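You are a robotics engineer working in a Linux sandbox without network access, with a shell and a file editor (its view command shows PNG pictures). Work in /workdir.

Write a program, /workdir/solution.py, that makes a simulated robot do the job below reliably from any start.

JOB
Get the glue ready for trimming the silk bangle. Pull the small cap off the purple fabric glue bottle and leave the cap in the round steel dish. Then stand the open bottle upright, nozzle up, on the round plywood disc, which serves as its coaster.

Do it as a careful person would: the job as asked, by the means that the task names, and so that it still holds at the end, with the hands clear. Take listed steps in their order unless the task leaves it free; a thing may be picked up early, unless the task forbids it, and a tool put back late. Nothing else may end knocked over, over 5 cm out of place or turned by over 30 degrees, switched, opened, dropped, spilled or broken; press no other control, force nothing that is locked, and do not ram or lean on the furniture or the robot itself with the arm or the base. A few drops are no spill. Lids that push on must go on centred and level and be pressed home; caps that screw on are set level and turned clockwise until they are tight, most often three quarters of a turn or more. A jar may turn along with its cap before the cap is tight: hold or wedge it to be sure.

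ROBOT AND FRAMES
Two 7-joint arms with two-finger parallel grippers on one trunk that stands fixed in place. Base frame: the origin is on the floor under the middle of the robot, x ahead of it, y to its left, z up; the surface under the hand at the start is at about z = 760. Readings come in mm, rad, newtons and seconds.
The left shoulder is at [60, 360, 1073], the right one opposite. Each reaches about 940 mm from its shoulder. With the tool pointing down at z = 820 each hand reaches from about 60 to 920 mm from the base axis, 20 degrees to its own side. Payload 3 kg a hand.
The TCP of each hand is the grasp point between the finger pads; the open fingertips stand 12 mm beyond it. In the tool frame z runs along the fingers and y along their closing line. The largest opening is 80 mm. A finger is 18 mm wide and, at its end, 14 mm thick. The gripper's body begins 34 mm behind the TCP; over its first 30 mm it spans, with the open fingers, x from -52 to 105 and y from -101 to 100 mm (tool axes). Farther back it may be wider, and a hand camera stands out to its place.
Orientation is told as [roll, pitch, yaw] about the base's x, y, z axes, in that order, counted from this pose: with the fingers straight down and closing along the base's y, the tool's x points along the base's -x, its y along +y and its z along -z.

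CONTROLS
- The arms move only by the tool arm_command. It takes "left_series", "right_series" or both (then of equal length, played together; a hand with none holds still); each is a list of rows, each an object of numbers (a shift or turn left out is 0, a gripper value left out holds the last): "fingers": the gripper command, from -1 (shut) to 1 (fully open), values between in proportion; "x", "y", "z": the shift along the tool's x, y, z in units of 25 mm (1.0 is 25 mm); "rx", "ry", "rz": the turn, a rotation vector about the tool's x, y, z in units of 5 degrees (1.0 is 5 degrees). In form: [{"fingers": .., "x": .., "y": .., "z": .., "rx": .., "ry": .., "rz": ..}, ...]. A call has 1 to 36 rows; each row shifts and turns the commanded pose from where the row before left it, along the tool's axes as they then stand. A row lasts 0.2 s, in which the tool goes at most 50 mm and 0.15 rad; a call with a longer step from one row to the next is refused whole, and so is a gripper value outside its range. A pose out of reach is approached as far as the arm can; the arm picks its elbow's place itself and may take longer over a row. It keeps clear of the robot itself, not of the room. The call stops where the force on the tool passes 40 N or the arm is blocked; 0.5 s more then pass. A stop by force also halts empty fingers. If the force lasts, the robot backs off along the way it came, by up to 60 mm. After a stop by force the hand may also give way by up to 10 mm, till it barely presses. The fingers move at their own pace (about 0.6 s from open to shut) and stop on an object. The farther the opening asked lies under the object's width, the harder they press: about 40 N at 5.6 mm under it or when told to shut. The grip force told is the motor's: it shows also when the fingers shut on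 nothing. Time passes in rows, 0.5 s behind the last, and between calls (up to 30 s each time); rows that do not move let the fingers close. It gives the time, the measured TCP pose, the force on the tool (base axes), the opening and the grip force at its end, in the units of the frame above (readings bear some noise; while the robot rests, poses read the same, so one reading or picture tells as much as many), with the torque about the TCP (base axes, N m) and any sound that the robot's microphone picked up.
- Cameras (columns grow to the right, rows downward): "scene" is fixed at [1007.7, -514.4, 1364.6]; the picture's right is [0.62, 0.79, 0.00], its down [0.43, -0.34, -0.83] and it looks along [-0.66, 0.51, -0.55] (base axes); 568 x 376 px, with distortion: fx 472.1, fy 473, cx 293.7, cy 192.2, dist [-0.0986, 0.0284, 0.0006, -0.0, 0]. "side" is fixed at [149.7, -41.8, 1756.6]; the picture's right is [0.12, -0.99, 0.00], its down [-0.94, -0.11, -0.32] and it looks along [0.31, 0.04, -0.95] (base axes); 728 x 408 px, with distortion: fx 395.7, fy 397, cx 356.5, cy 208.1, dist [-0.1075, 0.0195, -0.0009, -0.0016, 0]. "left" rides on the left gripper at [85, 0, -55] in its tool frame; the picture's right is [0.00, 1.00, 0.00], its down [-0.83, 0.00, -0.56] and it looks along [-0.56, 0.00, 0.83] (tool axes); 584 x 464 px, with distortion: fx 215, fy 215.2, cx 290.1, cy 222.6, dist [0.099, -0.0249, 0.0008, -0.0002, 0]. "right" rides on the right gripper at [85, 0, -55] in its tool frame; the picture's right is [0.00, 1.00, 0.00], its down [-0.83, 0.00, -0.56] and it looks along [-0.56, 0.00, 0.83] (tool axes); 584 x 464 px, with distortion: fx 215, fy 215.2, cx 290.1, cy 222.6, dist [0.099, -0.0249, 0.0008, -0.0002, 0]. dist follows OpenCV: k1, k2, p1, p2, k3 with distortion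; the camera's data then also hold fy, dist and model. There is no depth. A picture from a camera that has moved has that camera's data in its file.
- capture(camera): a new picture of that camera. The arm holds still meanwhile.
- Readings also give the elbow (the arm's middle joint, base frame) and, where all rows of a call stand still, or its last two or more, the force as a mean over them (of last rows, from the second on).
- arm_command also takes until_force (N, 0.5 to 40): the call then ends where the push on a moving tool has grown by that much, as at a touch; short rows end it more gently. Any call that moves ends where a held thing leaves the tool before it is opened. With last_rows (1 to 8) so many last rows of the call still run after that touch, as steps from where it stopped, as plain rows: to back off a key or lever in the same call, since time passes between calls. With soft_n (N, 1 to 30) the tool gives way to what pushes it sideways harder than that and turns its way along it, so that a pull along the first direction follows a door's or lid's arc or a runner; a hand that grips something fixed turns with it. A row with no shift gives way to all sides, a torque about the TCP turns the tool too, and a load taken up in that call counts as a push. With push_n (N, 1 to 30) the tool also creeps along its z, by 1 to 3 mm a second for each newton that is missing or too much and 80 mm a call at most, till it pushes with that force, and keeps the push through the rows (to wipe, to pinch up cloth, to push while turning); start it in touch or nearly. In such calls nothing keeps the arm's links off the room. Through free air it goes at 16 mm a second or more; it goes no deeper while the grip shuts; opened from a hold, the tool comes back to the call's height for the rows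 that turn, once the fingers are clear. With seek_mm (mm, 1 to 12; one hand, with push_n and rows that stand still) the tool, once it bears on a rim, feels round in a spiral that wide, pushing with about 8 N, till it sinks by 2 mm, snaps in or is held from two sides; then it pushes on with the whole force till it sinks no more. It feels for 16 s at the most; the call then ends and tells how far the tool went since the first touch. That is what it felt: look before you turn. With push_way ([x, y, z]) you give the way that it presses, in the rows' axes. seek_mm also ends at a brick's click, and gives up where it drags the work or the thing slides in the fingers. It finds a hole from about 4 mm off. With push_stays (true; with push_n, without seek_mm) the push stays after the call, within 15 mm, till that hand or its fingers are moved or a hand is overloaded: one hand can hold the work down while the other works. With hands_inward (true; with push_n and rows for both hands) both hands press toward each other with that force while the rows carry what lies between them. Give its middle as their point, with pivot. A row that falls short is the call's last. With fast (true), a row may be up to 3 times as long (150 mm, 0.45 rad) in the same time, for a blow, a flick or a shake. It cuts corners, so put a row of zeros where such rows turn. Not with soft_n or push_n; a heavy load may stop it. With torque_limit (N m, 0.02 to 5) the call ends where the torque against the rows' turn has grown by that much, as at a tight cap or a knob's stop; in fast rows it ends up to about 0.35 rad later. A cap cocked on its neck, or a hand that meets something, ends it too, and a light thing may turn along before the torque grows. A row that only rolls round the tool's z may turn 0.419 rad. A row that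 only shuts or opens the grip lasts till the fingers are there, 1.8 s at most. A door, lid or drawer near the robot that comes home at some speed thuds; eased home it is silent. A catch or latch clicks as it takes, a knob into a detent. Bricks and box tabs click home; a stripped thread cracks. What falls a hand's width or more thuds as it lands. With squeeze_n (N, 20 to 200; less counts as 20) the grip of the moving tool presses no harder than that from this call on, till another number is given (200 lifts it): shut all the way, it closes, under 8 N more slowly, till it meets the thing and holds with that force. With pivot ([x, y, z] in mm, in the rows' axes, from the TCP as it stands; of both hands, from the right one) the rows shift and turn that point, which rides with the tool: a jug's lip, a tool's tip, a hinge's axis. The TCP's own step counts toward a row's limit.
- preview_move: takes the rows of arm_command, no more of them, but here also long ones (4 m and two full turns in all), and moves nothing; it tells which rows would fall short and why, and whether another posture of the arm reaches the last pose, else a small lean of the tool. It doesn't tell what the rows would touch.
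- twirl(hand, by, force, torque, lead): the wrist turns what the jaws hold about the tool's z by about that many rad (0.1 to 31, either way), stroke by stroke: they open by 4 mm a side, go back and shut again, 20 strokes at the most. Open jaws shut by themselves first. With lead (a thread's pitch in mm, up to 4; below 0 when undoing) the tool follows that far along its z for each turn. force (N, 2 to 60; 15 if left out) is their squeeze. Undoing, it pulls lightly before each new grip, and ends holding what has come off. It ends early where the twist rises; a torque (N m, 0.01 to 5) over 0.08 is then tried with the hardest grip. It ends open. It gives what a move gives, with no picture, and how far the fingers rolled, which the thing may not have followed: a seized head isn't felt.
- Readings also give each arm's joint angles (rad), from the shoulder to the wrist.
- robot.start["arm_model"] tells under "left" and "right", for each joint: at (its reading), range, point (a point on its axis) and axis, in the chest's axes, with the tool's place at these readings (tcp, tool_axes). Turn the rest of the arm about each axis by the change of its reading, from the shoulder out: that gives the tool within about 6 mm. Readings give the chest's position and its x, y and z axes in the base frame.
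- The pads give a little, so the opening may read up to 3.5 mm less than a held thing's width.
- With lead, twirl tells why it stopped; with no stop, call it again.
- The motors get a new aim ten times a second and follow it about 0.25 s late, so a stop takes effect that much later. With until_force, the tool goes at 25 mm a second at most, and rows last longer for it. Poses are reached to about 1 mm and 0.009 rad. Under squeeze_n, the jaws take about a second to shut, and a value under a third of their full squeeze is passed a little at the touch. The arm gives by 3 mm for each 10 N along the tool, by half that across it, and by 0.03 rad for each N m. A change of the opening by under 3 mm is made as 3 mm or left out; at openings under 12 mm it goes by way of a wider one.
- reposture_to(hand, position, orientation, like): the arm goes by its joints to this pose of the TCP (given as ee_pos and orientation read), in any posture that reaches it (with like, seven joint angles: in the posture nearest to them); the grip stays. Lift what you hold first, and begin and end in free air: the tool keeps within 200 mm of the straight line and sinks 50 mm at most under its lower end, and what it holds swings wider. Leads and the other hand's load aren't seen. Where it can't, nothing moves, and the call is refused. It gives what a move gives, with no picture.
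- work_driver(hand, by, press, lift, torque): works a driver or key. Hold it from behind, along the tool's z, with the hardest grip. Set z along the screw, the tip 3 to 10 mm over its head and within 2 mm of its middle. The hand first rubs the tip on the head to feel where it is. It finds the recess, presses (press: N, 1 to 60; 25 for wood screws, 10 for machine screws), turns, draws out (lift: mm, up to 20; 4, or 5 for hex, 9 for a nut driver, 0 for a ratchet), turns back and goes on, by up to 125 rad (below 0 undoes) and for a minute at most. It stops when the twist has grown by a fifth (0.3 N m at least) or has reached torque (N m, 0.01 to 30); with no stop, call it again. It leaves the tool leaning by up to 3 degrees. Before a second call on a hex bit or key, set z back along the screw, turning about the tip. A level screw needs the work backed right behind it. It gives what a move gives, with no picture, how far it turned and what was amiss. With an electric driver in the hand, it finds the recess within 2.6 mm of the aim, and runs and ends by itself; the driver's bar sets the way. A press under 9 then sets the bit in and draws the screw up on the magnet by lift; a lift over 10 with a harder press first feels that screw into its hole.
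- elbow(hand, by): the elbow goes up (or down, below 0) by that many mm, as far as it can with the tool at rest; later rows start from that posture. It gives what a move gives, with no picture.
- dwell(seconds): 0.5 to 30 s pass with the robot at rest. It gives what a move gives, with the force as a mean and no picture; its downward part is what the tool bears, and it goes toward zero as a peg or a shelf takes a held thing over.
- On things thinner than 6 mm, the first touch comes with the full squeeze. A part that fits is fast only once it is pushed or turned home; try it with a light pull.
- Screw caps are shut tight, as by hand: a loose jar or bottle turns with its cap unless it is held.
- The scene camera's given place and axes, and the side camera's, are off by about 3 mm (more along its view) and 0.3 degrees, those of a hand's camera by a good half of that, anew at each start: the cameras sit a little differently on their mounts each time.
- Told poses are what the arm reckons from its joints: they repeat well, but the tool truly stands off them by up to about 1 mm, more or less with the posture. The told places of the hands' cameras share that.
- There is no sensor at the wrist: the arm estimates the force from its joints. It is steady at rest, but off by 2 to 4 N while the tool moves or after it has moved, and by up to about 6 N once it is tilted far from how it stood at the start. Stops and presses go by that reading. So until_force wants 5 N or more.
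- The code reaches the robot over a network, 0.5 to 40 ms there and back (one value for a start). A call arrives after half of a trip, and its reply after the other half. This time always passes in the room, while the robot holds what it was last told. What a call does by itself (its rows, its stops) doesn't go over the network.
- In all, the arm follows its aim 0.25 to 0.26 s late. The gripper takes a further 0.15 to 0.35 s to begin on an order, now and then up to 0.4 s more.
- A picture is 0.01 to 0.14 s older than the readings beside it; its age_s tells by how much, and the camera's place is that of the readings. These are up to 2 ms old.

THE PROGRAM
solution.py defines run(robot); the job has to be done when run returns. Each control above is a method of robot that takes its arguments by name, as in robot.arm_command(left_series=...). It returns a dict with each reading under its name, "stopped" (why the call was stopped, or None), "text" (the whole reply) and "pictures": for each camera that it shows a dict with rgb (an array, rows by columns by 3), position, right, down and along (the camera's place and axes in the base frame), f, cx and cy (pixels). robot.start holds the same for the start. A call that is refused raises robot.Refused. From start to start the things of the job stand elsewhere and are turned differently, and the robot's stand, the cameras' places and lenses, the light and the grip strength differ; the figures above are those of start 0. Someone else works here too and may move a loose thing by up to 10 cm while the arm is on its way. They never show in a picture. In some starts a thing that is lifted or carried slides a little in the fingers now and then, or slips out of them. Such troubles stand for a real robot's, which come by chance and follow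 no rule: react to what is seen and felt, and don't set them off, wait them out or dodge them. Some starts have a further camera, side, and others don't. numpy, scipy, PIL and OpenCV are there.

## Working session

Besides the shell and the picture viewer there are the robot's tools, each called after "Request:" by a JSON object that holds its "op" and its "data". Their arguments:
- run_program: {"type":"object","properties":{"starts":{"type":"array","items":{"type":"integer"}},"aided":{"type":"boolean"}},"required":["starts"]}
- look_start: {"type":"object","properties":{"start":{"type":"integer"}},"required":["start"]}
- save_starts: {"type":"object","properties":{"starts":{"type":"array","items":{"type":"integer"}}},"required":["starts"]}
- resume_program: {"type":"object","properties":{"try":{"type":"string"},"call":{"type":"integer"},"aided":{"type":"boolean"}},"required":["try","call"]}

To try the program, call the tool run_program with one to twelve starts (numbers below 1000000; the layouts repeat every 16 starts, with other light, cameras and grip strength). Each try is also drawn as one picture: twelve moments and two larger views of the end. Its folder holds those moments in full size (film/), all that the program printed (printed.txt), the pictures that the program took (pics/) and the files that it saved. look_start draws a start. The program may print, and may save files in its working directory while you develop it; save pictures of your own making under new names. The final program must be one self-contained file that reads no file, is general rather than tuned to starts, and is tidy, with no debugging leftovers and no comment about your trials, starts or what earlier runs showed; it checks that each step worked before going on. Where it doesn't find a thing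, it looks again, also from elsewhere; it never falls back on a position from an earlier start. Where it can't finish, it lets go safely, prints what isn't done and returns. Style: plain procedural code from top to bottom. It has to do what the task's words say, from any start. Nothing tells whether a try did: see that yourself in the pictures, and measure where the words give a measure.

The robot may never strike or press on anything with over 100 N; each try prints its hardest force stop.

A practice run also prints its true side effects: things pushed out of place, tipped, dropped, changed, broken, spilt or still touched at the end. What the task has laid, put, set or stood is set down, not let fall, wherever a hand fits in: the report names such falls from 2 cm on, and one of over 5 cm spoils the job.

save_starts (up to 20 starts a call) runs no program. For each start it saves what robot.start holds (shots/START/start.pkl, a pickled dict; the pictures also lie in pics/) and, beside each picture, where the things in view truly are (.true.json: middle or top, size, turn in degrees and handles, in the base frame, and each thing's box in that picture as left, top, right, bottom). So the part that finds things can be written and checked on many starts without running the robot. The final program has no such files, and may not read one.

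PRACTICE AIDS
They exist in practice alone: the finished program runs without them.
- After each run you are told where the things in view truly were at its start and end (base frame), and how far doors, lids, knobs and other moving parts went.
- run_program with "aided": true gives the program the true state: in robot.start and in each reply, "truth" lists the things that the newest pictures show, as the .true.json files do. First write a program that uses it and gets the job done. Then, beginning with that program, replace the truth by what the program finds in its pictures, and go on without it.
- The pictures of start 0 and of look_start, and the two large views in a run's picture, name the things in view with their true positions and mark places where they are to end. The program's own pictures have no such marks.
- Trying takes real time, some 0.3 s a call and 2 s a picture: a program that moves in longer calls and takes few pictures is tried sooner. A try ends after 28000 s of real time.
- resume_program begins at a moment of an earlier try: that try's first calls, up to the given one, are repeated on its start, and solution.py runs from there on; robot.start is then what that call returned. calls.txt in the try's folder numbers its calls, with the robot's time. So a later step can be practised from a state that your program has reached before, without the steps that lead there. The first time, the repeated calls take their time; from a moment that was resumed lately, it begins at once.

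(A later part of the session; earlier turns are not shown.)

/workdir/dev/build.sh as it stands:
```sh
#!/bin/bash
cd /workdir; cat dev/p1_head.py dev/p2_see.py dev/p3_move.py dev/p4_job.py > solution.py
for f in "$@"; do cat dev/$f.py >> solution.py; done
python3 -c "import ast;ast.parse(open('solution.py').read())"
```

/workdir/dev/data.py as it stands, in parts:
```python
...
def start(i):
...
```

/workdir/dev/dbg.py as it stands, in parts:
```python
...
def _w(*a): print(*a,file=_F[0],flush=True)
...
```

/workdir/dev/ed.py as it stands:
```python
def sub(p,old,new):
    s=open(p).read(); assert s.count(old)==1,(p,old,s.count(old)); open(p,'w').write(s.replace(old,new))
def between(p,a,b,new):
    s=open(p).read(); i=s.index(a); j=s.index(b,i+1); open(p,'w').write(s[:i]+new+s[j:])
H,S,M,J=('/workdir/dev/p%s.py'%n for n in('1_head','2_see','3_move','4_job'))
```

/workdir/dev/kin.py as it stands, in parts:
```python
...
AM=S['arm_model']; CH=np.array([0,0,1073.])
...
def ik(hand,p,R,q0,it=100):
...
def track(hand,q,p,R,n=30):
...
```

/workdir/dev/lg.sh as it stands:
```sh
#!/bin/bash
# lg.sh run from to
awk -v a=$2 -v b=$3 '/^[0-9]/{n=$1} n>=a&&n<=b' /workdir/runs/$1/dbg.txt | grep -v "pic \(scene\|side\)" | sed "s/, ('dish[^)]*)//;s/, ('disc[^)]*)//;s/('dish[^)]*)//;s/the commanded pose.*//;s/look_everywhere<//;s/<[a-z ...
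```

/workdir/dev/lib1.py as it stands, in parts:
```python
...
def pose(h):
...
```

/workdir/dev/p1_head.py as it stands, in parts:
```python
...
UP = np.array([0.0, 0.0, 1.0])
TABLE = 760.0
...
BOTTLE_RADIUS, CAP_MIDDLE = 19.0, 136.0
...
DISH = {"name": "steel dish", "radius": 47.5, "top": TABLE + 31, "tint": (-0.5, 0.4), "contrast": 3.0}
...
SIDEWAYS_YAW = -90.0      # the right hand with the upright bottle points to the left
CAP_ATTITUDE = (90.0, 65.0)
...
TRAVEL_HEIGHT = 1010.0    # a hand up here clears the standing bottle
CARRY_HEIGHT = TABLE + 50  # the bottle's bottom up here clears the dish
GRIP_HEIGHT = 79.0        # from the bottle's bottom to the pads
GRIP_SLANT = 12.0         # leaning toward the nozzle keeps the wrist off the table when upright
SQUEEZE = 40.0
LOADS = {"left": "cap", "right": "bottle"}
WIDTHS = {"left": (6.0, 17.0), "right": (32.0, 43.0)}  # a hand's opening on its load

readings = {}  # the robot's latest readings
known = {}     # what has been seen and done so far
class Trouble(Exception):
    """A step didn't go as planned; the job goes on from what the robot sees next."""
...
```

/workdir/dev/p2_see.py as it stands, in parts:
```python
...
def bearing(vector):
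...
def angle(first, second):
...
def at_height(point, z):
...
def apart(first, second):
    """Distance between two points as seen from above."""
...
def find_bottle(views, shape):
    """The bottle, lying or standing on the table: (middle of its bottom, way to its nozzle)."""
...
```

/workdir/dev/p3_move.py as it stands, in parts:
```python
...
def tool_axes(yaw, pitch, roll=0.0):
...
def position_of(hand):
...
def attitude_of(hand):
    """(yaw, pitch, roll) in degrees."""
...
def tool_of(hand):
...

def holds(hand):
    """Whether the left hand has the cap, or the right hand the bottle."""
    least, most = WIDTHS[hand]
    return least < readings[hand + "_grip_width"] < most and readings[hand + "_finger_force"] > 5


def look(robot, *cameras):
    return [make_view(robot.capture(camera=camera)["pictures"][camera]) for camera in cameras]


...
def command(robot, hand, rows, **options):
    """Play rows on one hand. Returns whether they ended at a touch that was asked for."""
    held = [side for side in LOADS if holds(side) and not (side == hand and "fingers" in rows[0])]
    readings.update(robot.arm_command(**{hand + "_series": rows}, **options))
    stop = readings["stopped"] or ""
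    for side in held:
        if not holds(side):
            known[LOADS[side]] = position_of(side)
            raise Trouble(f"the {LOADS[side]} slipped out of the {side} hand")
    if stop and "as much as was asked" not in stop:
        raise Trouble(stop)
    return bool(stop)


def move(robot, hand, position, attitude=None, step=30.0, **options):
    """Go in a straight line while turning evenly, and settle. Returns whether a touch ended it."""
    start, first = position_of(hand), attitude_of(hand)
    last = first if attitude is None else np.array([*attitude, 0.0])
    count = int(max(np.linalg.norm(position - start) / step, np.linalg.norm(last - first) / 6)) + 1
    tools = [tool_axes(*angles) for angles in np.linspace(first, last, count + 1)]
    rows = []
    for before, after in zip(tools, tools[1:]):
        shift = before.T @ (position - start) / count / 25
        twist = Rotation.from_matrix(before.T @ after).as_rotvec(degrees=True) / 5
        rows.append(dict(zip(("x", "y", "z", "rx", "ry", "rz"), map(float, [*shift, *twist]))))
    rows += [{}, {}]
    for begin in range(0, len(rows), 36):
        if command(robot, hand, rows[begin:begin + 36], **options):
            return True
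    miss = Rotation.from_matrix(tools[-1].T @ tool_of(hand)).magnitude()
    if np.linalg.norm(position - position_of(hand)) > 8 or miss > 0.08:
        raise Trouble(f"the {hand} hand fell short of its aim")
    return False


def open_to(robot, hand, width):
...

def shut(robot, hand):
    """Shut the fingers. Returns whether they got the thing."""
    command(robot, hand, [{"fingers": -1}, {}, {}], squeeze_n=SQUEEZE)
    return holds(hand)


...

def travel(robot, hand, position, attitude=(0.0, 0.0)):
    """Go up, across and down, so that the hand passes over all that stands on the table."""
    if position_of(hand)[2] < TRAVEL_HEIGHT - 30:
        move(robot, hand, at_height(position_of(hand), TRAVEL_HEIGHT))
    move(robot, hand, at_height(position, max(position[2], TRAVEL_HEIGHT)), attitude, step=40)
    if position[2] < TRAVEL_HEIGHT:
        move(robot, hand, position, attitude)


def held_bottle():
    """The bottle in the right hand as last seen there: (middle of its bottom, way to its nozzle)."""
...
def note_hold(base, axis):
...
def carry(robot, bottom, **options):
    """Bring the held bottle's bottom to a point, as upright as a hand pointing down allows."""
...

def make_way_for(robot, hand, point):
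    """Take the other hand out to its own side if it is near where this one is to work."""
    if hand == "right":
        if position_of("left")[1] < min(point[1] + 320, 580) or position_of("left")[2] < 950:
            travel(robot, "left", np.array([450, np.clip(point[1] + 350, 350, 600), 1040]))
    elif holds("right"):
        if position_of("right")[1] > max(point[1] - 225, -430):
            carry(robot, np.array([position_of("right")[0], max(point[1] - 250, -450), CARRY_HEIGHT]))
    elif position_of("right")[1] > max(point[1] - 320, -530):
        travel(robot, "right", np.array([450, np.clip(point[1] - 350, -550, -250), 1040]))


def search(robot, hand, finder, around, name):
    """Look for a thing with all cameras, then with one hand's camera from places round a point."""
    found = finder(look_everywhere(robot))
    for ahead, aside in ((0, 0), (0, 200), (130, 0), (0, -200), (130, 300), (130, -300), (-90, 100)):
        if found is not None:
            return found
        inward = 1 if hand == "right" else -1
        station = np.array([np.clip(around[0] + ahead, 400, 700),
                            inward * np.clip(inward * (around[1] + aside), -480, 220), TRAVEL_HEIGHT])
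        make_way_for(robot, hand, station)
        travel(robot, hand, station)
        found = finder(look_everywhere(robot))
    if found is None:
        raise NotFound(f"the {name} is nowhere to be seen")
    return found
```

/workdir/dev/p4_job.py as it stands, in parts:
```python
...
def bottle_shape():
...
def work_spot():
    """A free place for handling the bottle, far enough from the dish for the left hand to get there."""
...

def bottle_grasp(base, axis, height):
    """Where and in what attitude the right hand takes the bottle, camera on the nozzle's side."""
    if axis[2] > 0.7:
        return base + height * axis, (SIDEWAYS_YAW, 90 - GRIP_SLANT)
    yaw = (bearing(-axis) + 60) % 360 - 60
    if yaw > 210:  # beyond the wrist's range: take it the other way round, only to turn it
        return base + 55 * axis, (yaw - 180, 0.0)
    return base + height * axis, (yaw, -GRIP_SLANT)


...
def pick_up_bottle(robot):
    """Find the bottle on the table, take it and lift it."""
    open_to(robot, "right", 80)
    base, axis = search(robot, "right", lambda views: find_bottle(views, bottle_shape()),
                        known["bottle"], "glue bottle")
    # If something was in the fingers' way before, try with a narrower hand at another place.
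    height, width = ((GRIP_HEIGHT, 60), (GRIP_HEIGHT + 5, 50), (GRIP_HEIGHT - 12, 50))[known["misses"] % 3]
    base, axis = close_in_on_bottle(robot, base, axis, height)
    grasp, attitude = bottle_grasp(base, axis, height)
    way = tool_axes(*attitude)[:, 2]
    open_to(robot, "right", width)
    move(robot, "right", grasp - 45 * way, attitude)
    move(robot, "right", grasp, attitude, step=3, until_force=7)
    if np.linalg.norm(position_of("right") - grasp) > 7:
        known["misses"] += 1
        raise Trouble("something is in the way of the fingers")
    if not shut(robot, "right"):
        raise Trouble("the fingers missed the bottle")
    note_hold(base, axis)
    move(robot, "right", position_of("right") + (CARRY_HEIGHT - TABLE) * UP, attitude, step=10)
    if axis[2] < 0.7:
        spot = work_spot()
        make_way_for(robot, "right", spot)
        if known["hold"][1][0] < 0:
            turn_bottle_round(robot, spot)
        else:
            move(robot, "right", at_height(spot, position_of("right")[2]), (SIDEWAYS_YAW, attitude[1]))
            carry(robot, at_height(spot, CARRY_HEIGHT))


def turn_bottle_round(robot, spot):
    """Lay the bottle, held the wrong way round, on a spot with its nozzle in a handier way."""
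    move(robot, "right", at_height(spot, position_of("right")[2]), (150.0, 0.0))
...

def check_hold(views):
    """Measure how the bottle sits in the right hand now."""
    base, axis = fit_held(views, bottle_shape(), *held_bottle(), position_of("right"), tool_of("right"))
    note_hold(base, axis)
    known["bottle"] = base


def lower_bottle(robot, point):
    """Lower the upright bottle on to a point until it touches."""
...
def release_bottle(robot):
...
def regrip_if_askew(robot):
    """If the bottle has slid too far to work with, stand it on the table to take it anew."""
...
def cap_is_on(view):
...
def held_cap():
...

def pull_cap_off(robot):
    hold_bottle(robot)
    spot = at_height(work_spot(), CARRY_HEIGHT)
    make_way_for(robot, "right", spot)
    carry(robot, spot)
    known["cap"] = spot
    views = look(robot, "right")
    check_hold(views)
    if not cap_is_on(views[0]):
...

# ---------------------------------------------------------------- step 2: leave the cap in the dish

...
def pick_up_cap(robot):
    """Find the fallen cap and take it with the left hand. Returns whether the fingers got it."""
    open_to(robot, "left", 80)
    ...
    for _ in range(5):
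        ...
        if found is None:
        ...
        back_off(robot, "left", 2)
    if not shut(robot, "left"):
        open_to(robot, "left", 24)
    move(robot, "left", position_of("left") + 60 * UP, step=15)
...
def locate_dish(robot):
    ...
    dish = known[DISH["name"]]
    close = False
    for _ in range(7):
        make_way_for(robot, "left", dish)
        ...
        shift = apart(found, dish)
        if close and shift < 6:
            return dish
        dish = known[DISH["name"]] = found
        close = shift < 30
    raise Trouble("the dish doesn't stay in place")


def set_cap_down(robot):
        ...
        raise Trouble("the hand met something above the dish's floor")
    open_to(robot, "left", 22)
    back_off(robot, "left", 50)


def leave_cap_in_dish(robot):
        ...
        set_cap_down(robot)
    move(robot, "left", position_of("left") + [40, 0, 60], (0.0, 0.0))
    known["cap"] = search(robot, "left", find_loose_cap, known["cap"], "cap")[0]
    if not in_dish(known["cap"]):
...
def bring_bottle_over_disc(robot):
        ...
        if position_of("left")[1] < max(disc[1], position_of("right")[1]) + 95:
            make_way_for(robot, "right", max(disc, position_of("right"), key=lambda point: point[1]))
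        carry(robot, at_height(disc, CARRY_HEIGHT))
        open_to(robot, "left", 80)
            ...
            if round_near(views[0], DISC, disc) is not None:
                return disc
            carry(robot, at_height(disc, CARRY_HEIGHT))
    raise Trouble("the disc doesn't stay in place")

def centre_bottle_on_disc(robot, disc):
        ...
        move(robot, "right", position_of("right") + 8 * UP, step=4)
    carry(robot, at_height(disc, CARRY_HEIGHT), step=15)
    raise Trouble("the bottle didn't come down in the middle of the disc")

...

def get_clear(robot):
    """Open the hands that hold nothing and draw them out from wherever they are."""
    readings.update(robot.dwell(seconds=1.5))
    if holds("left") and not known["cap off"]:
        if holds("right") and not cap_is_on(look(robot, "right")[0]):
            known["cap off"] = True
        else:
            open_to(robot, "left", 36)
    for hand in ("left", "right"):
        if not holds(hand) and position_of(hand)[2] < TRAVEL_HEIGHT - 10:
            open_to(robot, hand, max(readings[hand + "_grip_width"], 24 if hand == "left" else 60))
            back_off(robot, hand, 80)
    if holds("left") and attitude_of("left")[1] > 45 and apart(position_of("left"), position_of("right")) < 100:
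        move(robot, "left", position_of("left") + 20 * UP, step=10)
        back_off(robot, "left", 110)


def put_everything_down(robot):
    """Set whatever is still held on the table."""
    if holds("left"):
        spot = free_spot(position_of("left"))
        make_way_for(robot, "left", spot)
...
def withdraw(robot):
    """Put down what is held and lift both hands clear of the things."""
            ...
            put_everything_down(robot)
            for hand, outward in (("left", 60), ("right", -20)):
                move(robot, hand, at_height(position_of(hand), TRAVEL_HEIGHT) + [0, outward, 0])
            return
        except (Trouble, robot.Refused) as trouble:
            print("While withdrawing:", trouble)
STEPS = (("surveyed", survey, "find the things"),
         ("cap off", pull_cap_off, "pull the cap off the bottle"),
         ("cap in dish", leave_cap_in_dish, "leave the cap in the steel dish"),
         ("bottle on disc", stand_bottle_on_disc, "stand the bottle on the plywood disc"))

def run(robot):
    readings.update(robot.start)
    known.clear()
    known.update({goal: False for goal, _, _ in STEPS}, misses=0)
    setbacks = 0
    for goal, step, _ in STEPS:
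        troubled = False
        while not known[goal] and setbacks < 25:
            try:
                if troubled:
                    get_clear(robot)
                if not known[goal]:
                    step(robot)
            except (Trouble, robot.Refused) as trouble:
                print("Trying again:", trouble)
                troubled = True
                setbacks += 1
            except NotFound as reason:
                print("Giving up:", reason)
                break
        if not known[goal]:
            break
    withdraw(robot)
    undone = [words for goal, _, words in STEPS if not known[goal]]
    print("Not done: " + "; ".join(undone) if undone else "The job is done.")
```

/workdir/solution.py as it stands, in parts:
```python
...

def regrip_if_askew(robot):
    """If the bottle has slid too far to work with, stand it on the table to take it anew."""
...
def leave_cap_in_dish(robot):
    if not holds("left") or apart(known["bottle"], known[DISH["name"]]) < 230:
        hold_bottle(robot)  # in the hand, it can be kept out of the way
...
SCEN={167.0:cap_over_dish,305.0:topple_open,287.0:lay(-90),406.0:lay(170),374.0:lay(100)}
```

View /workdir/pics/o.png

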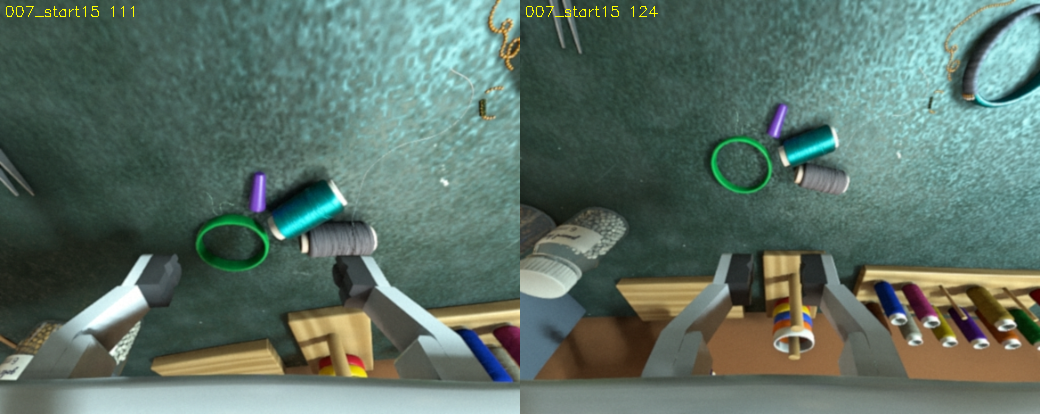

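```bash
cd /workdir; cat dev/kin.py; python3 - <<'EOF'
import pickle,numpy as np
s=pickle.load(open('/workdir/shots/0/start.pkl','rb'))
m=s['arm_model']['right']
print(m.keys() if isinstance(m,dict) else m)
for j in m['joints'] if 'joints' in m else []: print(j)
EOF
```

```text
import numpy as np, pickle
from scipy.spatial.transform import Rotation as Ro
S=pickle.load(open('/workdir/shots/0/start.pkl','rb'))
AM=S['arm_model']; CH=np.array([0,0,1073.])
def fk(hand,q):
    m=AM[hand]; R=np.eye(3); t=np.zeros(3); pts=[];axs=[]
    for i in range(7):
        p=R@np.array(m['point'][i])+t; a=R@np.array(m['axis'][i]); a/=np.linalg.norm(a)
        pts.append(p+CH);axs.append(a)
        Q=Ro.from_rotvec(a*(q[i]-m['at'][i])).as_matrix()
        R=Q@R; t=Q@(t-p)+p
    return R@np.array(m['tcp'])+t+CH, R@np.array(m['tool_axes']).T, np.array(pts), np.array(axs)
def ik(hand,p,R,q0,it=100):
    q=np.array(q0,float); rg=np.array(AM[hand]['range'])
    for _ in range(it):
        P,Q,pts,axs=fk(hand,q)
        e=np.r_[(p-P)/300,Ro.from_matrix(R@Q.T).as_rotvec()]
        if np.linalg.norm(e)<1e-4: break
        J=np.vstack([np.cross(axs,P-pts).T/300,axs.T])
        dq=J.T@np.linalg.solve(J@J.T+1e-3*np.eye(6),e)
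        dq*=min(1,0.2/np.abs(dq).max())
        q=np.clip(q+dq,rg[:,0],rg[:,1])
    return q,np.linalg.norm(e)
def side(az,tilt,up=1):
    az,tilt=np.radians([az,tilt])
    z=np.array([np.cos(az)*np.cos(tilt),np.sin(az)*np.cos(tilt),-np.sin(tilt)])
    x=np.array([0,0,up*1.]); x=x-z*(x@z); x/=np.linalg.norm(x)
    return np.c_[x,np.cross(z,x),z]
def track(hand,q,p,R,n=30):
    P,Q,_,_=fk(hand,q); rv=Ro.from_matrix(R@Q.T).as_rotvec()
    for s in np.linspace(0,1,n+1)[1:]:
        q,e=ik(hand,P+(p-P)*s,Ro.from_rotvec(rv*s).as_matrix()@Q,q)
    return q,e
if __name__=='__main__':
    np.set_printoptions(precision=2,suppress=True,linewidth=200)
    q0=AM['right']['at']
    R0=Ro.from_euler('y',-12,degrees=True).as_matrix()@np.diag([-1,1,-1.])
    qp,e=track('right',q0,np.array([680,50,900.]),R0); print(qp,e)
    for az in (45,60,90,110):
        qm,e=track('right',qp,np.array([560,0,950.]),side(az,12)); print('az',az,'meet',qm,round(e,3))
        for xy in [(384,-287),(351,-258),(633,124),(645,14),(394,12),(575,-291),(520,95)]:
            q,e=track('right',qm,np.array([*xy,843.]),side(az,12)); P,Q,pts,axs=fk('right',q)
            print('   ',xy,q,round(e,3),'elbow',pts[3].round(),'wrist',pts[4].round())
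    q0=AM['left']['at']
    for up in (1,-1):
      for az in (-60,-90,-110):
        q,e=track('left',q0,np.array([560,0,1010.]),side(az,30,up)); P,Q,pts,axs=fk('left',q);print('left',up,az,q,round(e,3),'elbow',pts[3].round(),'wrist',pts[4].round())
dict_keys(['at', 'range', 'point', 'axis', 'slides', 'tcp', 'tool_axes'])
```

```bash
cd /workdir/dev; python3 - <<'EOF'
from kin import *
np.set_printoptions(precision=2,suppress=True,linewidth=200)
print(np.array(AM['right']['range']).T)
D=np.diag([-1,1,-1.])
def T(y,p,r=0): return Ro.from_euler('xyz',[r,p,y],degrees=True).as_matrix()@D
def maxy(hand,x,z,R,sg):
    q=np.array(AM[hand]['at']); q,e=track(hand,q,np.array([x,-sg*200,z]),R,15); y=-sg*200
    while e<2e-3 and abs(y)<600:
        y+=sg*10; q,e=ik(hand,np.array([x,y,z]),R,q,200)
    return y-sg*10,q[3].round(2)
for x in (626,676,726,776,826):
    print(x,'R grasp',maxy('right',x,779,T(4,-12),1),'lift',maxy('right',x,830,T(4,-12),1),'stand-off',maxy('right',x-27,906,T(4,-12),1),'1010',maxy('right',x-27,1010,T(4,-12),1),'p-20',maxy('right',x,779,T(4,-20),1))
q,e=track('right',AM['right']['at'],np.array([530,0,829.]),T(4,-12)); print(q)
q,e=track('right',q,np.array([530,0,829.]),T(-90,-12)); print(q,e)
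q,e=track('right',q,np.array([530,0,889.]),T(-90,78)); print(q,e)
EOF
cd ..; dev/lg.sh 007_start12 21 46 | grep -v "pic\|open_to"| sed 's/ F \[[^]]*\]//' | cut -c1-150
```

```text
[[-2.86 -1.73 -2.86  0.1  -2.86 -0.58 -3.65]
 [ 2.86  1.73  2.86  3.04  2.86  3.12  2.08]]
626 R grasp (240, np.float64(0.43)) lift (250, np.float64(0.56)) stand-off (270, np.float64(0.47)) 1010 (260, np.float64(0.56)) p-20 (260, np.float64(0.42))
676 R grasp (200, np.float64(0.55)) lift (200, np.float64(0.47)) stand-off (230, np.float64(0.41)) 1010 (220, np.float64(0.55)) p-20 (220, np.float64(0.6))
726 R grasp (140, np.float64(0.58)) lift (150, np.float64(0.55)) stand-off (180, np.float64(0.41)) 1010 (170, np.float64(0.59)) p-20 (170, np.float64(0.57))
776 R grasp (70, np.float64(0.57)) lift (80, np.float64(0.56)) stand-off (120, np.float64(0.4)) 1010 (100, np.float64(0.47)) p-20 (100, np.float64(0.41))
826 R grasp (-20, np.float64(0.57)) lift (-10, np.float64(0.53)) stand-off (40, np.float64(0.47)) 1010 (20, np.float64(0.47)) p-20 (20, np.float64(0.53))
[ 0.54  0.47  0.1   2.16 -0.45  0.36  0.97]
[ 1.3   0.67 -0.64  1.94  0.31  0.81  2.08] 9.388329186552491e-05
[ 0.46  0.48 -0.08  2.2   1.84  1.24  0.47] 3.0008433858002524e-06
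    HOOK drop right
23 dwell
24 42.5 R back_off [694, 53, 859] [0, -12, 77] w 79.9 60.1 q [0.1, 0.9, 0.6, 1.4, -0.4, 0.8, -0.6]  
30 48.4 R travel [694, 54, 1010] [0, -12, 77] w 79.9 79.9 q [0.1, 0.7, 0.7, 1.3, -0.3, 1.0, -0.6]  
31 53.3 R travel [576, 55, 1010] [0, -12, -165] w 79.9 79.9 q [-0.1, 0.8, 1.0, 1.4, -0.6, 1.5, -2.4]  
32 55.0 R travel [576, 55, 907] [0, -12, -164] w 79.9 79.9 q [-0.1, 0.9, 1.0, 1.5, -0.7, 1.3, -2.4]  
34 56.7 R close_in_on_bottle [564, 50, 842] [0, -12, -165] w 79.9 79.9 q [-0.1, 1.0, 0.9, 1.6, -0.7, 1.2, -2.4]  
39 65.0 R shut [551, 46, 780] [0, -12, -164] w 79.9 38.0 q [-0.0, 1.0, 0.9, 1.6, -0.8, 1.1, -2.3]  
    hold h=79.7 slant=11.6 err [-2.1  0.1  0. ] tilt 90.0/90
43 82.3 R carry [546, -1, 890] [0, 78, -90] w 79.9 38.0 q [0.5, 0.5, -0.1, 2.2, 1.8, 1.2, 0.5]  
44 83.4 R carry [545, -1, 890] [0, 78, -90] w 79.9 38.0 q [0.4, 0.5, -0.1, 2.2, 1.8, 1.3, 0.5]  
    hold h=77.5 slant=11.4 err [-0.6 -4.   0.4] tilt 1.1/1
46 88.3 L pull_cap_off [546, 115, 1003] [0, 65, 90] w 79.9 38.0 q [0.1, 0.1, 0.1, 2.3, 1.4, 1.1, 0.8]  
```

```bash
cd /workdir; python3 - <<'EOF'
exec(open('/workdir/dev/ed.py').read())
sub(H,'''WIDTHS = {"left": (6.0, 17.0), "right": (32.0, 43.0)}  # a hand's opening on its load
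''','''WIDTHS = {"cap": (6.0, 17.0), "bottle": (32.0, 43.0)}  # what the fingers' opening reads on them
RIGHT_SHOULDER, WRIST_REACH = (60.0, -360.0), 785.0
''')
between(M,'def holds(','def look(','''def grips(hand, thing):
    least, most = WIDTHS[thing]
    return least < readings[hand + "_grip_width"] < most and readings[hand + "_finger_force"] > 5


def holds(hand):
    """Whether the left hand has the cap, or the right hand the bottle."""
    return grips(hand, LOADS[hand])


''')
sub(M,'''    readings.update(robot.arm_command(**{hand + "_series": rows}, **options))
''','''    reply = robot.arm_command(**{hand + "_series": rows}, **options)
    readings.update(reply, heard=reply.get("heard") or "")
''')
sub(M,'''attitude=None, step=30.0, **options):''','''attitude=None, step=30.0, must_arrive=True, **options):''')
sub(M,'''    if np.linalg.norm(position - position_of(hand)) > 8 or miss > 0.08:
''','''    if must_arrive and (np.linalg.norm(position - position_of(hand)) > 8 or miss > 0.08):
        known["cramped"] = hand
''')
between(M,'def shut(','def travel','''def shut(robot, hand, thing):
    """Shut the fingers. Returns whether they got the thing."""
    command(robot, hand, [{"fingers": -1}, {}, {}], squeeze_n=SQUEEZE)
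    return grips(hand, thing)


def back_off(robot, hand, distance):
    move(robot, hand, position_of(hand) - distance * tool_of(hand)[:, 2], step=20, must_arrive=False)


def rise(robot, hand):
    if position_of(hand)[2] < TRAVEL_HEIGHT - 30:
        move(robot, hand, at_height(position_of(hand), TRAVEL_HEIGHT), must_arrive=False)


''')
sub(M,'''    if position_of(hand)[2] < TRAVEL_HEIGHT - 30:
        move(robot, hand, at_height(position_of(hand), TRAVEL_HEIGHT))
    move(robot, hand, at_height(position, max''','''    rise(robot, hand)
    move(robot, hand, at_height(position, max''')
sub(M,'''def make_way_for(''','''def carry_over(robot, point):
    """Carry the upright bottle, clear of the dish, until it is above a point."""
    bottom = held_bottle()[0]
    if bottom[2] < CARRY_HEIGHT - 15:
        carry(robot, at_height(bottom, CARRY_HEIGHT), step=15)
    if apart(bottom, point) > 3:
        carry(robot, at_height(point, CARRY_HEIGHT))


def make_way_for(''')
sub(M,'''carry(robot, np.array([position_of("right")[0], max(point[1] - 250, -450), CARRY_HEIGHT]))''','''carry_over(robot, [position_of("right")[0], max(point[1] - 250, -450)])''')
sub(M,'''def search(''','''def unwind(robot, hand):
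    """Take an arm that is at the end of its reach or of a joint back to its first posture."""
    position, orientation, joints = ([float(value) for value in robot.start[hand + key]]
                                     for key in ("_ee_pos", "_orientation", "_joint angles"))
    rise(robot, hand)
    make_way_for(robot, hand, position)
    readings.update(robot.reposture_to(hand=hand, position=position, orientation=orientation, like=joints))


def search(''')

between(J,'def bottle_grasp(','def check_hold','''def choose_grip(base, axis, height):
    """How to take the bottle: (hand, distance from its bottom, yaw, pitch).

    The right hand, with its camera on the nozzle's side, can then stand it up. Where that hand or
    its wrist doesn't get so far, the bottle is taken in another way, only to lay it better.
    """
    if axis[2] > 0.7:
        return "right", height, SIDEWAYS_YAW, 90 - GRIP_SLANT
    yaw = (bearing(-axis) + 60) % 360 - 60
    wrist = base + height * axis - 200 * tool_axes(yaw, -GRIP_SLANT)[:, 2]
    if apart(wrist, RIGHT_SHOULDER) > WRIST_REACH and not holds("left"):
        return "left", height - 10, (yaw + 90) % 180 - 90, -GRIP_SLANT
    if yaw > 210:
        return "right", height - 20, yaw - 180, 0.0
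    return "right", height, yaw, -GRIP_SLANT


def close_in_on_bottle(robot, base, axis, height):
    """Bring a hand near the bottle, following it until two close looks agree.

    Returns that hand, the point and the attitude for its grasp, and the bottle's pose.
    """
    near = False
    for _ in range(6):
        if not near:
            hand, reach, yaw, pitch = choose_grip(base, axis, height)
            make_way_for(robot, hand, base + reach * axis)
        stand_off = base + reach * axis - (65 if near else 130) * tool_axes(yaw, pitch)[:, 2]
        (move if near else travel)(robot, hand, stand_off, (yaw, pitch))
        found = find_bottle(look(robot, hand), bottle_shape())
        if found is None:
            raise Trouble("the bottle is no longer where it was seen")
        shift, swing = np.linalg.norm(found[0] - base), angle(found[1], axis)
        yaw += (bearing(found[1]) - bearing(axis) + 180) % 360 - 180
        base, axis = found
        known["bottle"] = base
        if near and shift < 5 and swing < 4:
            return hand, base + reach * axis, (yaw, pitch), found
        near = shift < 20 and swing < 10
    raise Trouble("the bottle doesn't lie still")


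def lay_bottle_down(robot, hand, spot, attitude):
    """Lay the bottle, held level, on a spot, with the hand turned to that attitude."""
    move(robot, hand, at_height(spot, position_of(hand)[2]), attitude)
    move(robot, hand, spot + (BOTTLE_RADIUS + 12) * UP, step=10)
    move(robot, hand, spot + (BOTTLE_RADIUS - 2) * UP, step=2, until_force=6)
    known["bottle"] = spot
    open_to(robot, hand, 60)
    back_off(robot, hand, 100)


def pick_up_bottle(robot):
    """Find the bottle on the table and lift it: upright if the grip allows, else to lay it better."""
    open_to(robot, "right", 80)
    base, axis = search(robot, "right", lambda views: find_bottle(views, bottle_shape()),
                        known["bottle"], "glue bottle")
    # If something was in the fingers' way before, try with a narrower hand at another place.
    shift, width = ((0, 60), (5, 50), (-12, 50))[known["misses"] % 3]
    hand, grasp, attitude, (base, axis) = close_in_on_bottle(robot, base, axis, GRIP_HEIGHT + shift)
    open_to(robot, hand, width)
    move(robot, hand, grasp - 45 * tool_axes(*attitude)[:, 2], attitude)
    move(robot, hand, grasp, attitude, step=3, until_force=7)
    if np.linalg.norm(position_of(hand) - grasp) > 7:
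        known["misses"] += 1
        raise Trouble("something is in the way of the fingers")
    if not shut(robot, hand, "bottle"):
        raise Trouble("the fingers missed the bottle")
    note_hold(base, axis)
    move(robot, hand, position_of(hand) + (CARRY_HEIGHT - TABLE) * UP, attitude, step=10)
    if axis[2] > 0.7:
        return
    spot = work_spot()
    make_way_for(robot, hand, spot)
    if hand == "left":
        lay_bottle_down(robot, hand, spot, attitude)
    elif known["hold"][1][0] < 0:
        lay_bottle_down(robot, hand, spot, (150.0, 0.0))
    else:
        move(robot, hand, at_height(spot, position_of(hand)[2]), (0.0, attitude[1]))
        carry(robot, at_height(spot, CARRY_HEIGHT))


def hold_bottle(robot):
    """See to it that the right hand holds the bottle upright."""
    for _ in range(3):
        if not holds("right"):
            pick_up_bottle(robot)
    if not holds("right"):
        raise Trouble("the bottle isn't in the hand")


''')
sub(J,'''        carry(robot, at_height(spot, CARRY_HEIGHT))
        lower_bottle(robot, spot)
        release_bottle(robot)
        raise''','''        carry_over(robot, spot)
        lower_bottle(robot, spot)
        release_bottle(robot)
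        raise''')
between(J,'def pull_cap_off','# ---------------------------------------------------------------- step 2','''def grip_cap(robot):
    """Bring the left hand to the cap on the held bottle and shut its fingers on it."""
    way = tool_axes(*CAP_ATTITUDE)[:, 2]
    open_to(robot, "left", 80)
    move(robot, "left", held_cap() - 130 * way, CAP_ATTITUDE)
    check_hold(look(robot, "left", "right"))
    regrip_if_askew(robot)
    carry(robot, held_bottle()[0])
    open_to(robot, "left", 36)
    move(robot, "left", held_cap() - 50 * way, CAP_ATTITUDE)
    check_hold(look(robot, "left", "right"))
    move(robot, "left", held_cap() - 30 * way, CAP_ATTITUDE)
    move(robot, "left", held_cap(), CAP_ATTITUDE, step=4, until_force=8)
    if np.linalg.norm(held_cap() - position_of("left")) > 5 or not shut(robot, "left", "cap"):
        raise Trouble("the fingers missed the cap")


def pull_cap_off(robot):
    hold_bottle(robot)
    spot = known["cap"] = work_spot()
    make_way_for(robot, "right", spot)
    carry_over(robot, spot)
    views = look(robot, "right")
    known["cap off"] = not cap_is_on(views[0])
    if known["cap off"]:
        return
    check_hold(views)
    regrip_if_askew(robot)
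    carry(robot, spot + 12 * UP, step=5, until_force=8)
    grip_cap(robot)
    try:
        move(robot, "left", position_of("left") + 33 * held_bottle()[1], CAP_ATTITUDE, step=3)
    finally:
        known["cap off"] = "pop" in readings["heard"]
    move(robot, "left", position_of("left") + [0, 45, 0], CAP_ATTITUDE, step=15)
    move(robot, "left", at_height(position_of("left"), TABLE + 75) + [0, 65, 0], CAP_ATTITUDE, step=20)
    known["cap off"] = not cap_is_on(look(robot, "right")[0])
    if not known["cap off"]:
        raise Trouble("the cap is still on the bottle")


''')
sub(J,'''    if not shut(robot, "left"):
        open_to''','''    if not shut(robot, "left", "cap"):
        open_to''')
sub(J,'''    close = False
    for _ in range(7):''','''    close = True
    for _ in range(7):''')
sub(J,'''        if close and shift < 6:
            return dish
        dish = known[DISH["name"]] = found
''','''        dish = known[DISH["name"]] = found
        if close and shift < 6:
            return dish
''')
sub(J,'''    open_to(robot, "left", 22)
    back_off(robot, "left", 50)
''','''    open_to(robot, "left", 22)
    back_off(robot, "left", 50)
    move(robot, "left", dish + [40, 0, 100], (0.0, 0.0))
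''')
sub(J,'''    move(robot, "left", position_of("left") + [40, 0, 60], (0.0, 0.0))
''','')
sub(J,'''point[1]))
        carry(robot, at_height(disc, CARRY_HEIGHT))''','''point[1]))
        carry_over(robot, disc)''')
sub(J,'''                return disc
            carry(robot, at_height(disc, CARRY_HEIGHT))
''','''                return disc
''')
sub(J,'''    carry(robot, at_height(disc, CARRY_HEIGHT), step=15)
    raise Trouble("the bottle didn't''','''    raise Trouble("the bottle didn't''')
between(J,'def get_clear','def put_everything_down','''def get_clear(robot):
    """Open the hands that hold nothing and draw them out from wherever they are."""
    readings.update(robot.dwell(seconds=1.5))
    if holds("left") and not known["cap off"]:
        known["cap off"] = holds("right") and not cap_is_on(look(robot, "right")[0])
        if not known["cap off"]:
            open_to(robot, "left", 36)
    for hand, width in (("left", 24), ("right", 60)):
        if not holds(hand) and position_of(hand)[2] < TRAVEL_HEIGHT - 30:
            opening = readings[hand + "_grip_width"]
            open_to(robot, hand, 60 if grips(hand, "bottle") else max(opening, width))
            back_off(robot, hand, 80)
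    if holds("left") and attitude_of("left")[1] > 45 and apart(position_of("left"), position_of("right")) < 100:
        move(robot, "left", position_of("left") + 20 * UP, step=10)
        back_off(robot, "left", 110)
    hand = known.pop("cramped", None)
    if hand and not holds(hand):
        unwind(robot, hand)


''')
sub(J,'''        carry(robot, at_height(spot, CARRY_HEIGHT))
        lower_bottle(robot, spot)
        release_bottle(robot)

''','''        carry_over(robot, spot)
        lower_bottle(robot, spot)
        release_bottle(robot)

''')
sub(J,'''            for hand, outward in (("left", 60), ("right", -20)):
                move(robot, hand, at_height(position_of(hand), TRAVEL_HEIGHT) + [0, outward, 0])
''','''            for hand, outward in (("left", 60), ("right", -20)):
                aim = at_height(position_of(hand), TRAVEL_HEIGHT) + [0, outward, 0]
                move(robot, hand, aim, must_arrive=False)
''')
s=open(J).read(); s=s[:s.index('def run(robot)')]+'''def run(robot):
    readings.update(robot.start, heard="")
    known.clear()
    known.update({goal: False for goal, _, _ in STEPS}, misses=0)
    troubled = False
    for _ in range(30):
        try:
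            if troubled:
                get_clear(robot)
                troubled = False
            steps = [step for goal, step, _ in STEPS if not known[goal]]
            if not steps:
                break
            steps[0](robot)
        except (Trouble, robot.Refused) as trouble:
            print("Trying again:", trouble)
            troubled = True
        except NotFound as reason:
            print("Giving up:", reason)
            break
    withdraw(robot)
    undone = [words for goal, _, words in STEPS if not known[goal]]
    print("Not done: " + "; ".join(undone) if undone else "The job is done.")
'''
open(J,'w').write(s)
EOF
cat > dev/hook.py <<'EOF'


# ======== forced mishaps
_H={'n':{},'robot':None}
def _drop(s,hand,width=80):
    _w('    HOOK drop',hand); readings.update(s.r.arm_command(**{hand+'_series':[{'fingers':width/40-1},{},{},{},{}]})); known[LOADS[hand]]=position_of(hand); raise Trouble('HOOK')
def _once(key='done'):
    if _H['n'].get(key): return False
    _H['n'][key]=1; return True
def HOOK(s,name,kw,who):
    if _H['robot'] is not s:
        _H.update(robot=s,n={})
        _H['sc']=SCEN.get([t for t in s.start['truth'] if t['name']=='steel dish'][0]['centre'][1],lambda *a:None)
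    k=who.split('<')[0]+(':pic' if name=='capture' else ''); _H['n'][k]=_H['n'].get(k,0)+1
    _H['sc'](s,k,_H['n'][k],who)
def lay(yaw,xy=None):
    def f(s,k,n,who):              # leave the bottle lying elsewhere
        if holds('right') and position_of('right')[2]>815 and _once():
            sp=work_spot() if xy is None else xy; make_way_for(s.r,'right',sp)
            move(s.r,'right',at_height(sp,829),(yaw,-12)); move(s.r,'right',at_height(sp,781),(yaw,-12),step=8); _drop(s,'right',60)
    return f
def drop_at(hand,key,count):
    def f(s,k,n,who):
        if k==key and n>=count and holds(hand) and _once(): _drop(s,hand,40 if hand=='left' else 70)
    return f
def shift_known(name,d,key):       # as if the thing had been moved since it was seen
    def f(s,k,n,who):
        if k==key and _once(): known[name]=known[name]+np.array([*d,0]); _w('    HOOK shift',name)
    return f
def both(*fs):
    return lambda *a:[f(*a) for f in fs]
exec(open('/workdir/dev/scen.py').read()) if 0 else None
EOF
sed -i '$d' dev/hook.py
python3 - <<'EOF'
import sys; sys.path.insert(0,'/workdir/dev')
from data import *
for i in range(16):
    s,T,_=start(i); print(i,T[B]['centre'][:2],T[D]['centre'][:2],T[K]['centre'][:2],'side' in s['pictures'])
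EOF
```

```text
0 [682.0, 53.0] [454.0, 283.0] [384.0, -287.0] True
1 [682.0, 53.0] [428.0, -33.0] [633.0, 124.0] True
2 [682.0, 53.0] [578.0, 167.0] [614.0, -58.0] True
3 [682.0, 3.0] [436.0, 274.0] [561.0, -193.0] True
4 [732.0, 3.0] [460.0, 261.0] [553.0, -135.0] True
5 [632.0, 53.0] [363.0, 293.0] [478.0, -63.0] True
6 [732.0, 53.0] [543.0, 149.0] [575.0, -291.0] True
7 [632.0, 103.0] [412.0, 318.0] [465.0, 32.0] True
8 [682.0, 103.0] [558.0, 292.0] [607.0, -31.0] True
9 [682.0, 3.0] [488.0, 305.0] [492.0, -122.0] True
10 [632.0, 53.0] [482.0, 287.0] [351.0, -258.0] True
11 [682.0, 103.0] [576.0, 225.0] [520.0, 95.0] True
12 [682.0, 103.0] [415.0, 406.0] [394.0, 12.0] True
13 [732.0, 53.0] [443.0, 8.0] [509.0, -186.0] True
14 [682.0, 103.0] [456.0, 390.0] [645.0, 14.0] True
15 [632.0, 53.0] [463.0, 374.0] [445.0, 40.0] True
```

```bash
cd /workdir; python3 - <<'EOF'
exec(open('/workdir/dev/ed.py').read())
sub(J,'''    """Find the bottle on the table and lift it: upright if the grip allows, else to lay it better."""''','''    """Find the bottle on the table and grip it. Returns the hand that has it."""''')
sub(J,'def pick_up_bottle','def grip_bottle')
between(J,'''    note_hold(base, axis)
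    move(robot, hand, position_of(hand) + (CARRY''','def check_hold','''    note_hold(base, axis)
    return hand


def points_down(hand):
    return attitude_of(hand)[1] < 45


def hold_bottle(robot):
    """See to it that the right hand holds the bottle upright."""
    for _ in range(3):
        hand = "right" if holds("right") else grip_bottle(robot)
        if not points_down(hand):
            return
        spot, height, (yaw, pitch, _) = work_spot(), CARRY_HEIGHT + BOTTLE_RADIUS, attitude_of(hand)
        make_way_for(robot, hand, spot)
        move(robot, hand, at_height(position_of(hand), height), step=10)
        if hand == "left":
            lay_bottle_down(robot, hand, spot, (yaw, pitch))
        elif known["hold"][1][0] < 0:
            lay_bottle_down(robot, hand, spot, (150.0, 0.0))
        else:
            move(robot, hand, at_height(spot, height), (0.0, pitch))
            carry(robot, at_height(spot, CARRY_HEIGHT))
            return
    raise Trouble("the bottle isn't in the hand")


''')
sub(J,'''    if not holds("left") or apart(known["bottle"], known[DISH["name"]]) < 230:''','''    if holds("right") or not holds("left") or apart(known["bottle"], known[DISH["name"]]) < 230:''')
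sub(J,'''    if holds("left") and attitude_of("left")[1] > 45 and apart''','''    if holds("left") and not points_down("left") and apart''')
sub(J,'''        carry_over(robot, spot)
        lower_bottle(robot, spot)
        release_bottle(robot)

''','''        if points_down("right"):
            lay_bottle_down(robot, "right", spot, None)
        else:
            stand_bottle_on_table(robot, spot)

''')
sub(J,'''        carry_over(robot, spot)
        lower_bottle(robot, spot)
        release_bottle(robot)
        raise''','''        stand_bottle_on_table(robot, spot)
        raise''')
sub(J,'''def regrip_if_askew''','''def stand_bottle_on_table(robot, spot):
    carry_over(robot, spot)
    lower_bottle(robot, spot)
    release_bottle(robot)


def regrip_if_askew''')
EOF
cat > dev/scen.py <<'EOF'
def no_side(s,k,n,who): s.start['pictures'].pop('side',None)
def after_pop(hand):
    def f(s,k,n,who):
        if known['cap off'] and holds(hand) and _once('pop'): _drop(s,hand,40 if hand=='left' else 70)
    return f
def at_dish(s,k,n,who):
    if known['cap off'] and _once('d'): known['steel dish']=known['steel dish']+np.array([-60,70,0]); _w('    HOOK shift dish')
def at_disc(s,k,n,who):
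    if known['cap in dish'] and _once('k'): known['plywood disc']=known['plywood disc']+np.array([50,-80,0]); _w('    HOOK shift disc')
SCEN={167.0:both(no_side,at_dish,at_disc),287.0:lay(240),406.0:lay(0,(690,172)),374.0:both(no_side,after_pop('left')),305.0:after_pop('right'),261.0:both(no_side,lay(100))}
EOF
dev/build.sh dbg hook scen; python3 -m pyflakes solution.py 2>&1 | head
```

```text
python3.13: No module named pyflakes
```

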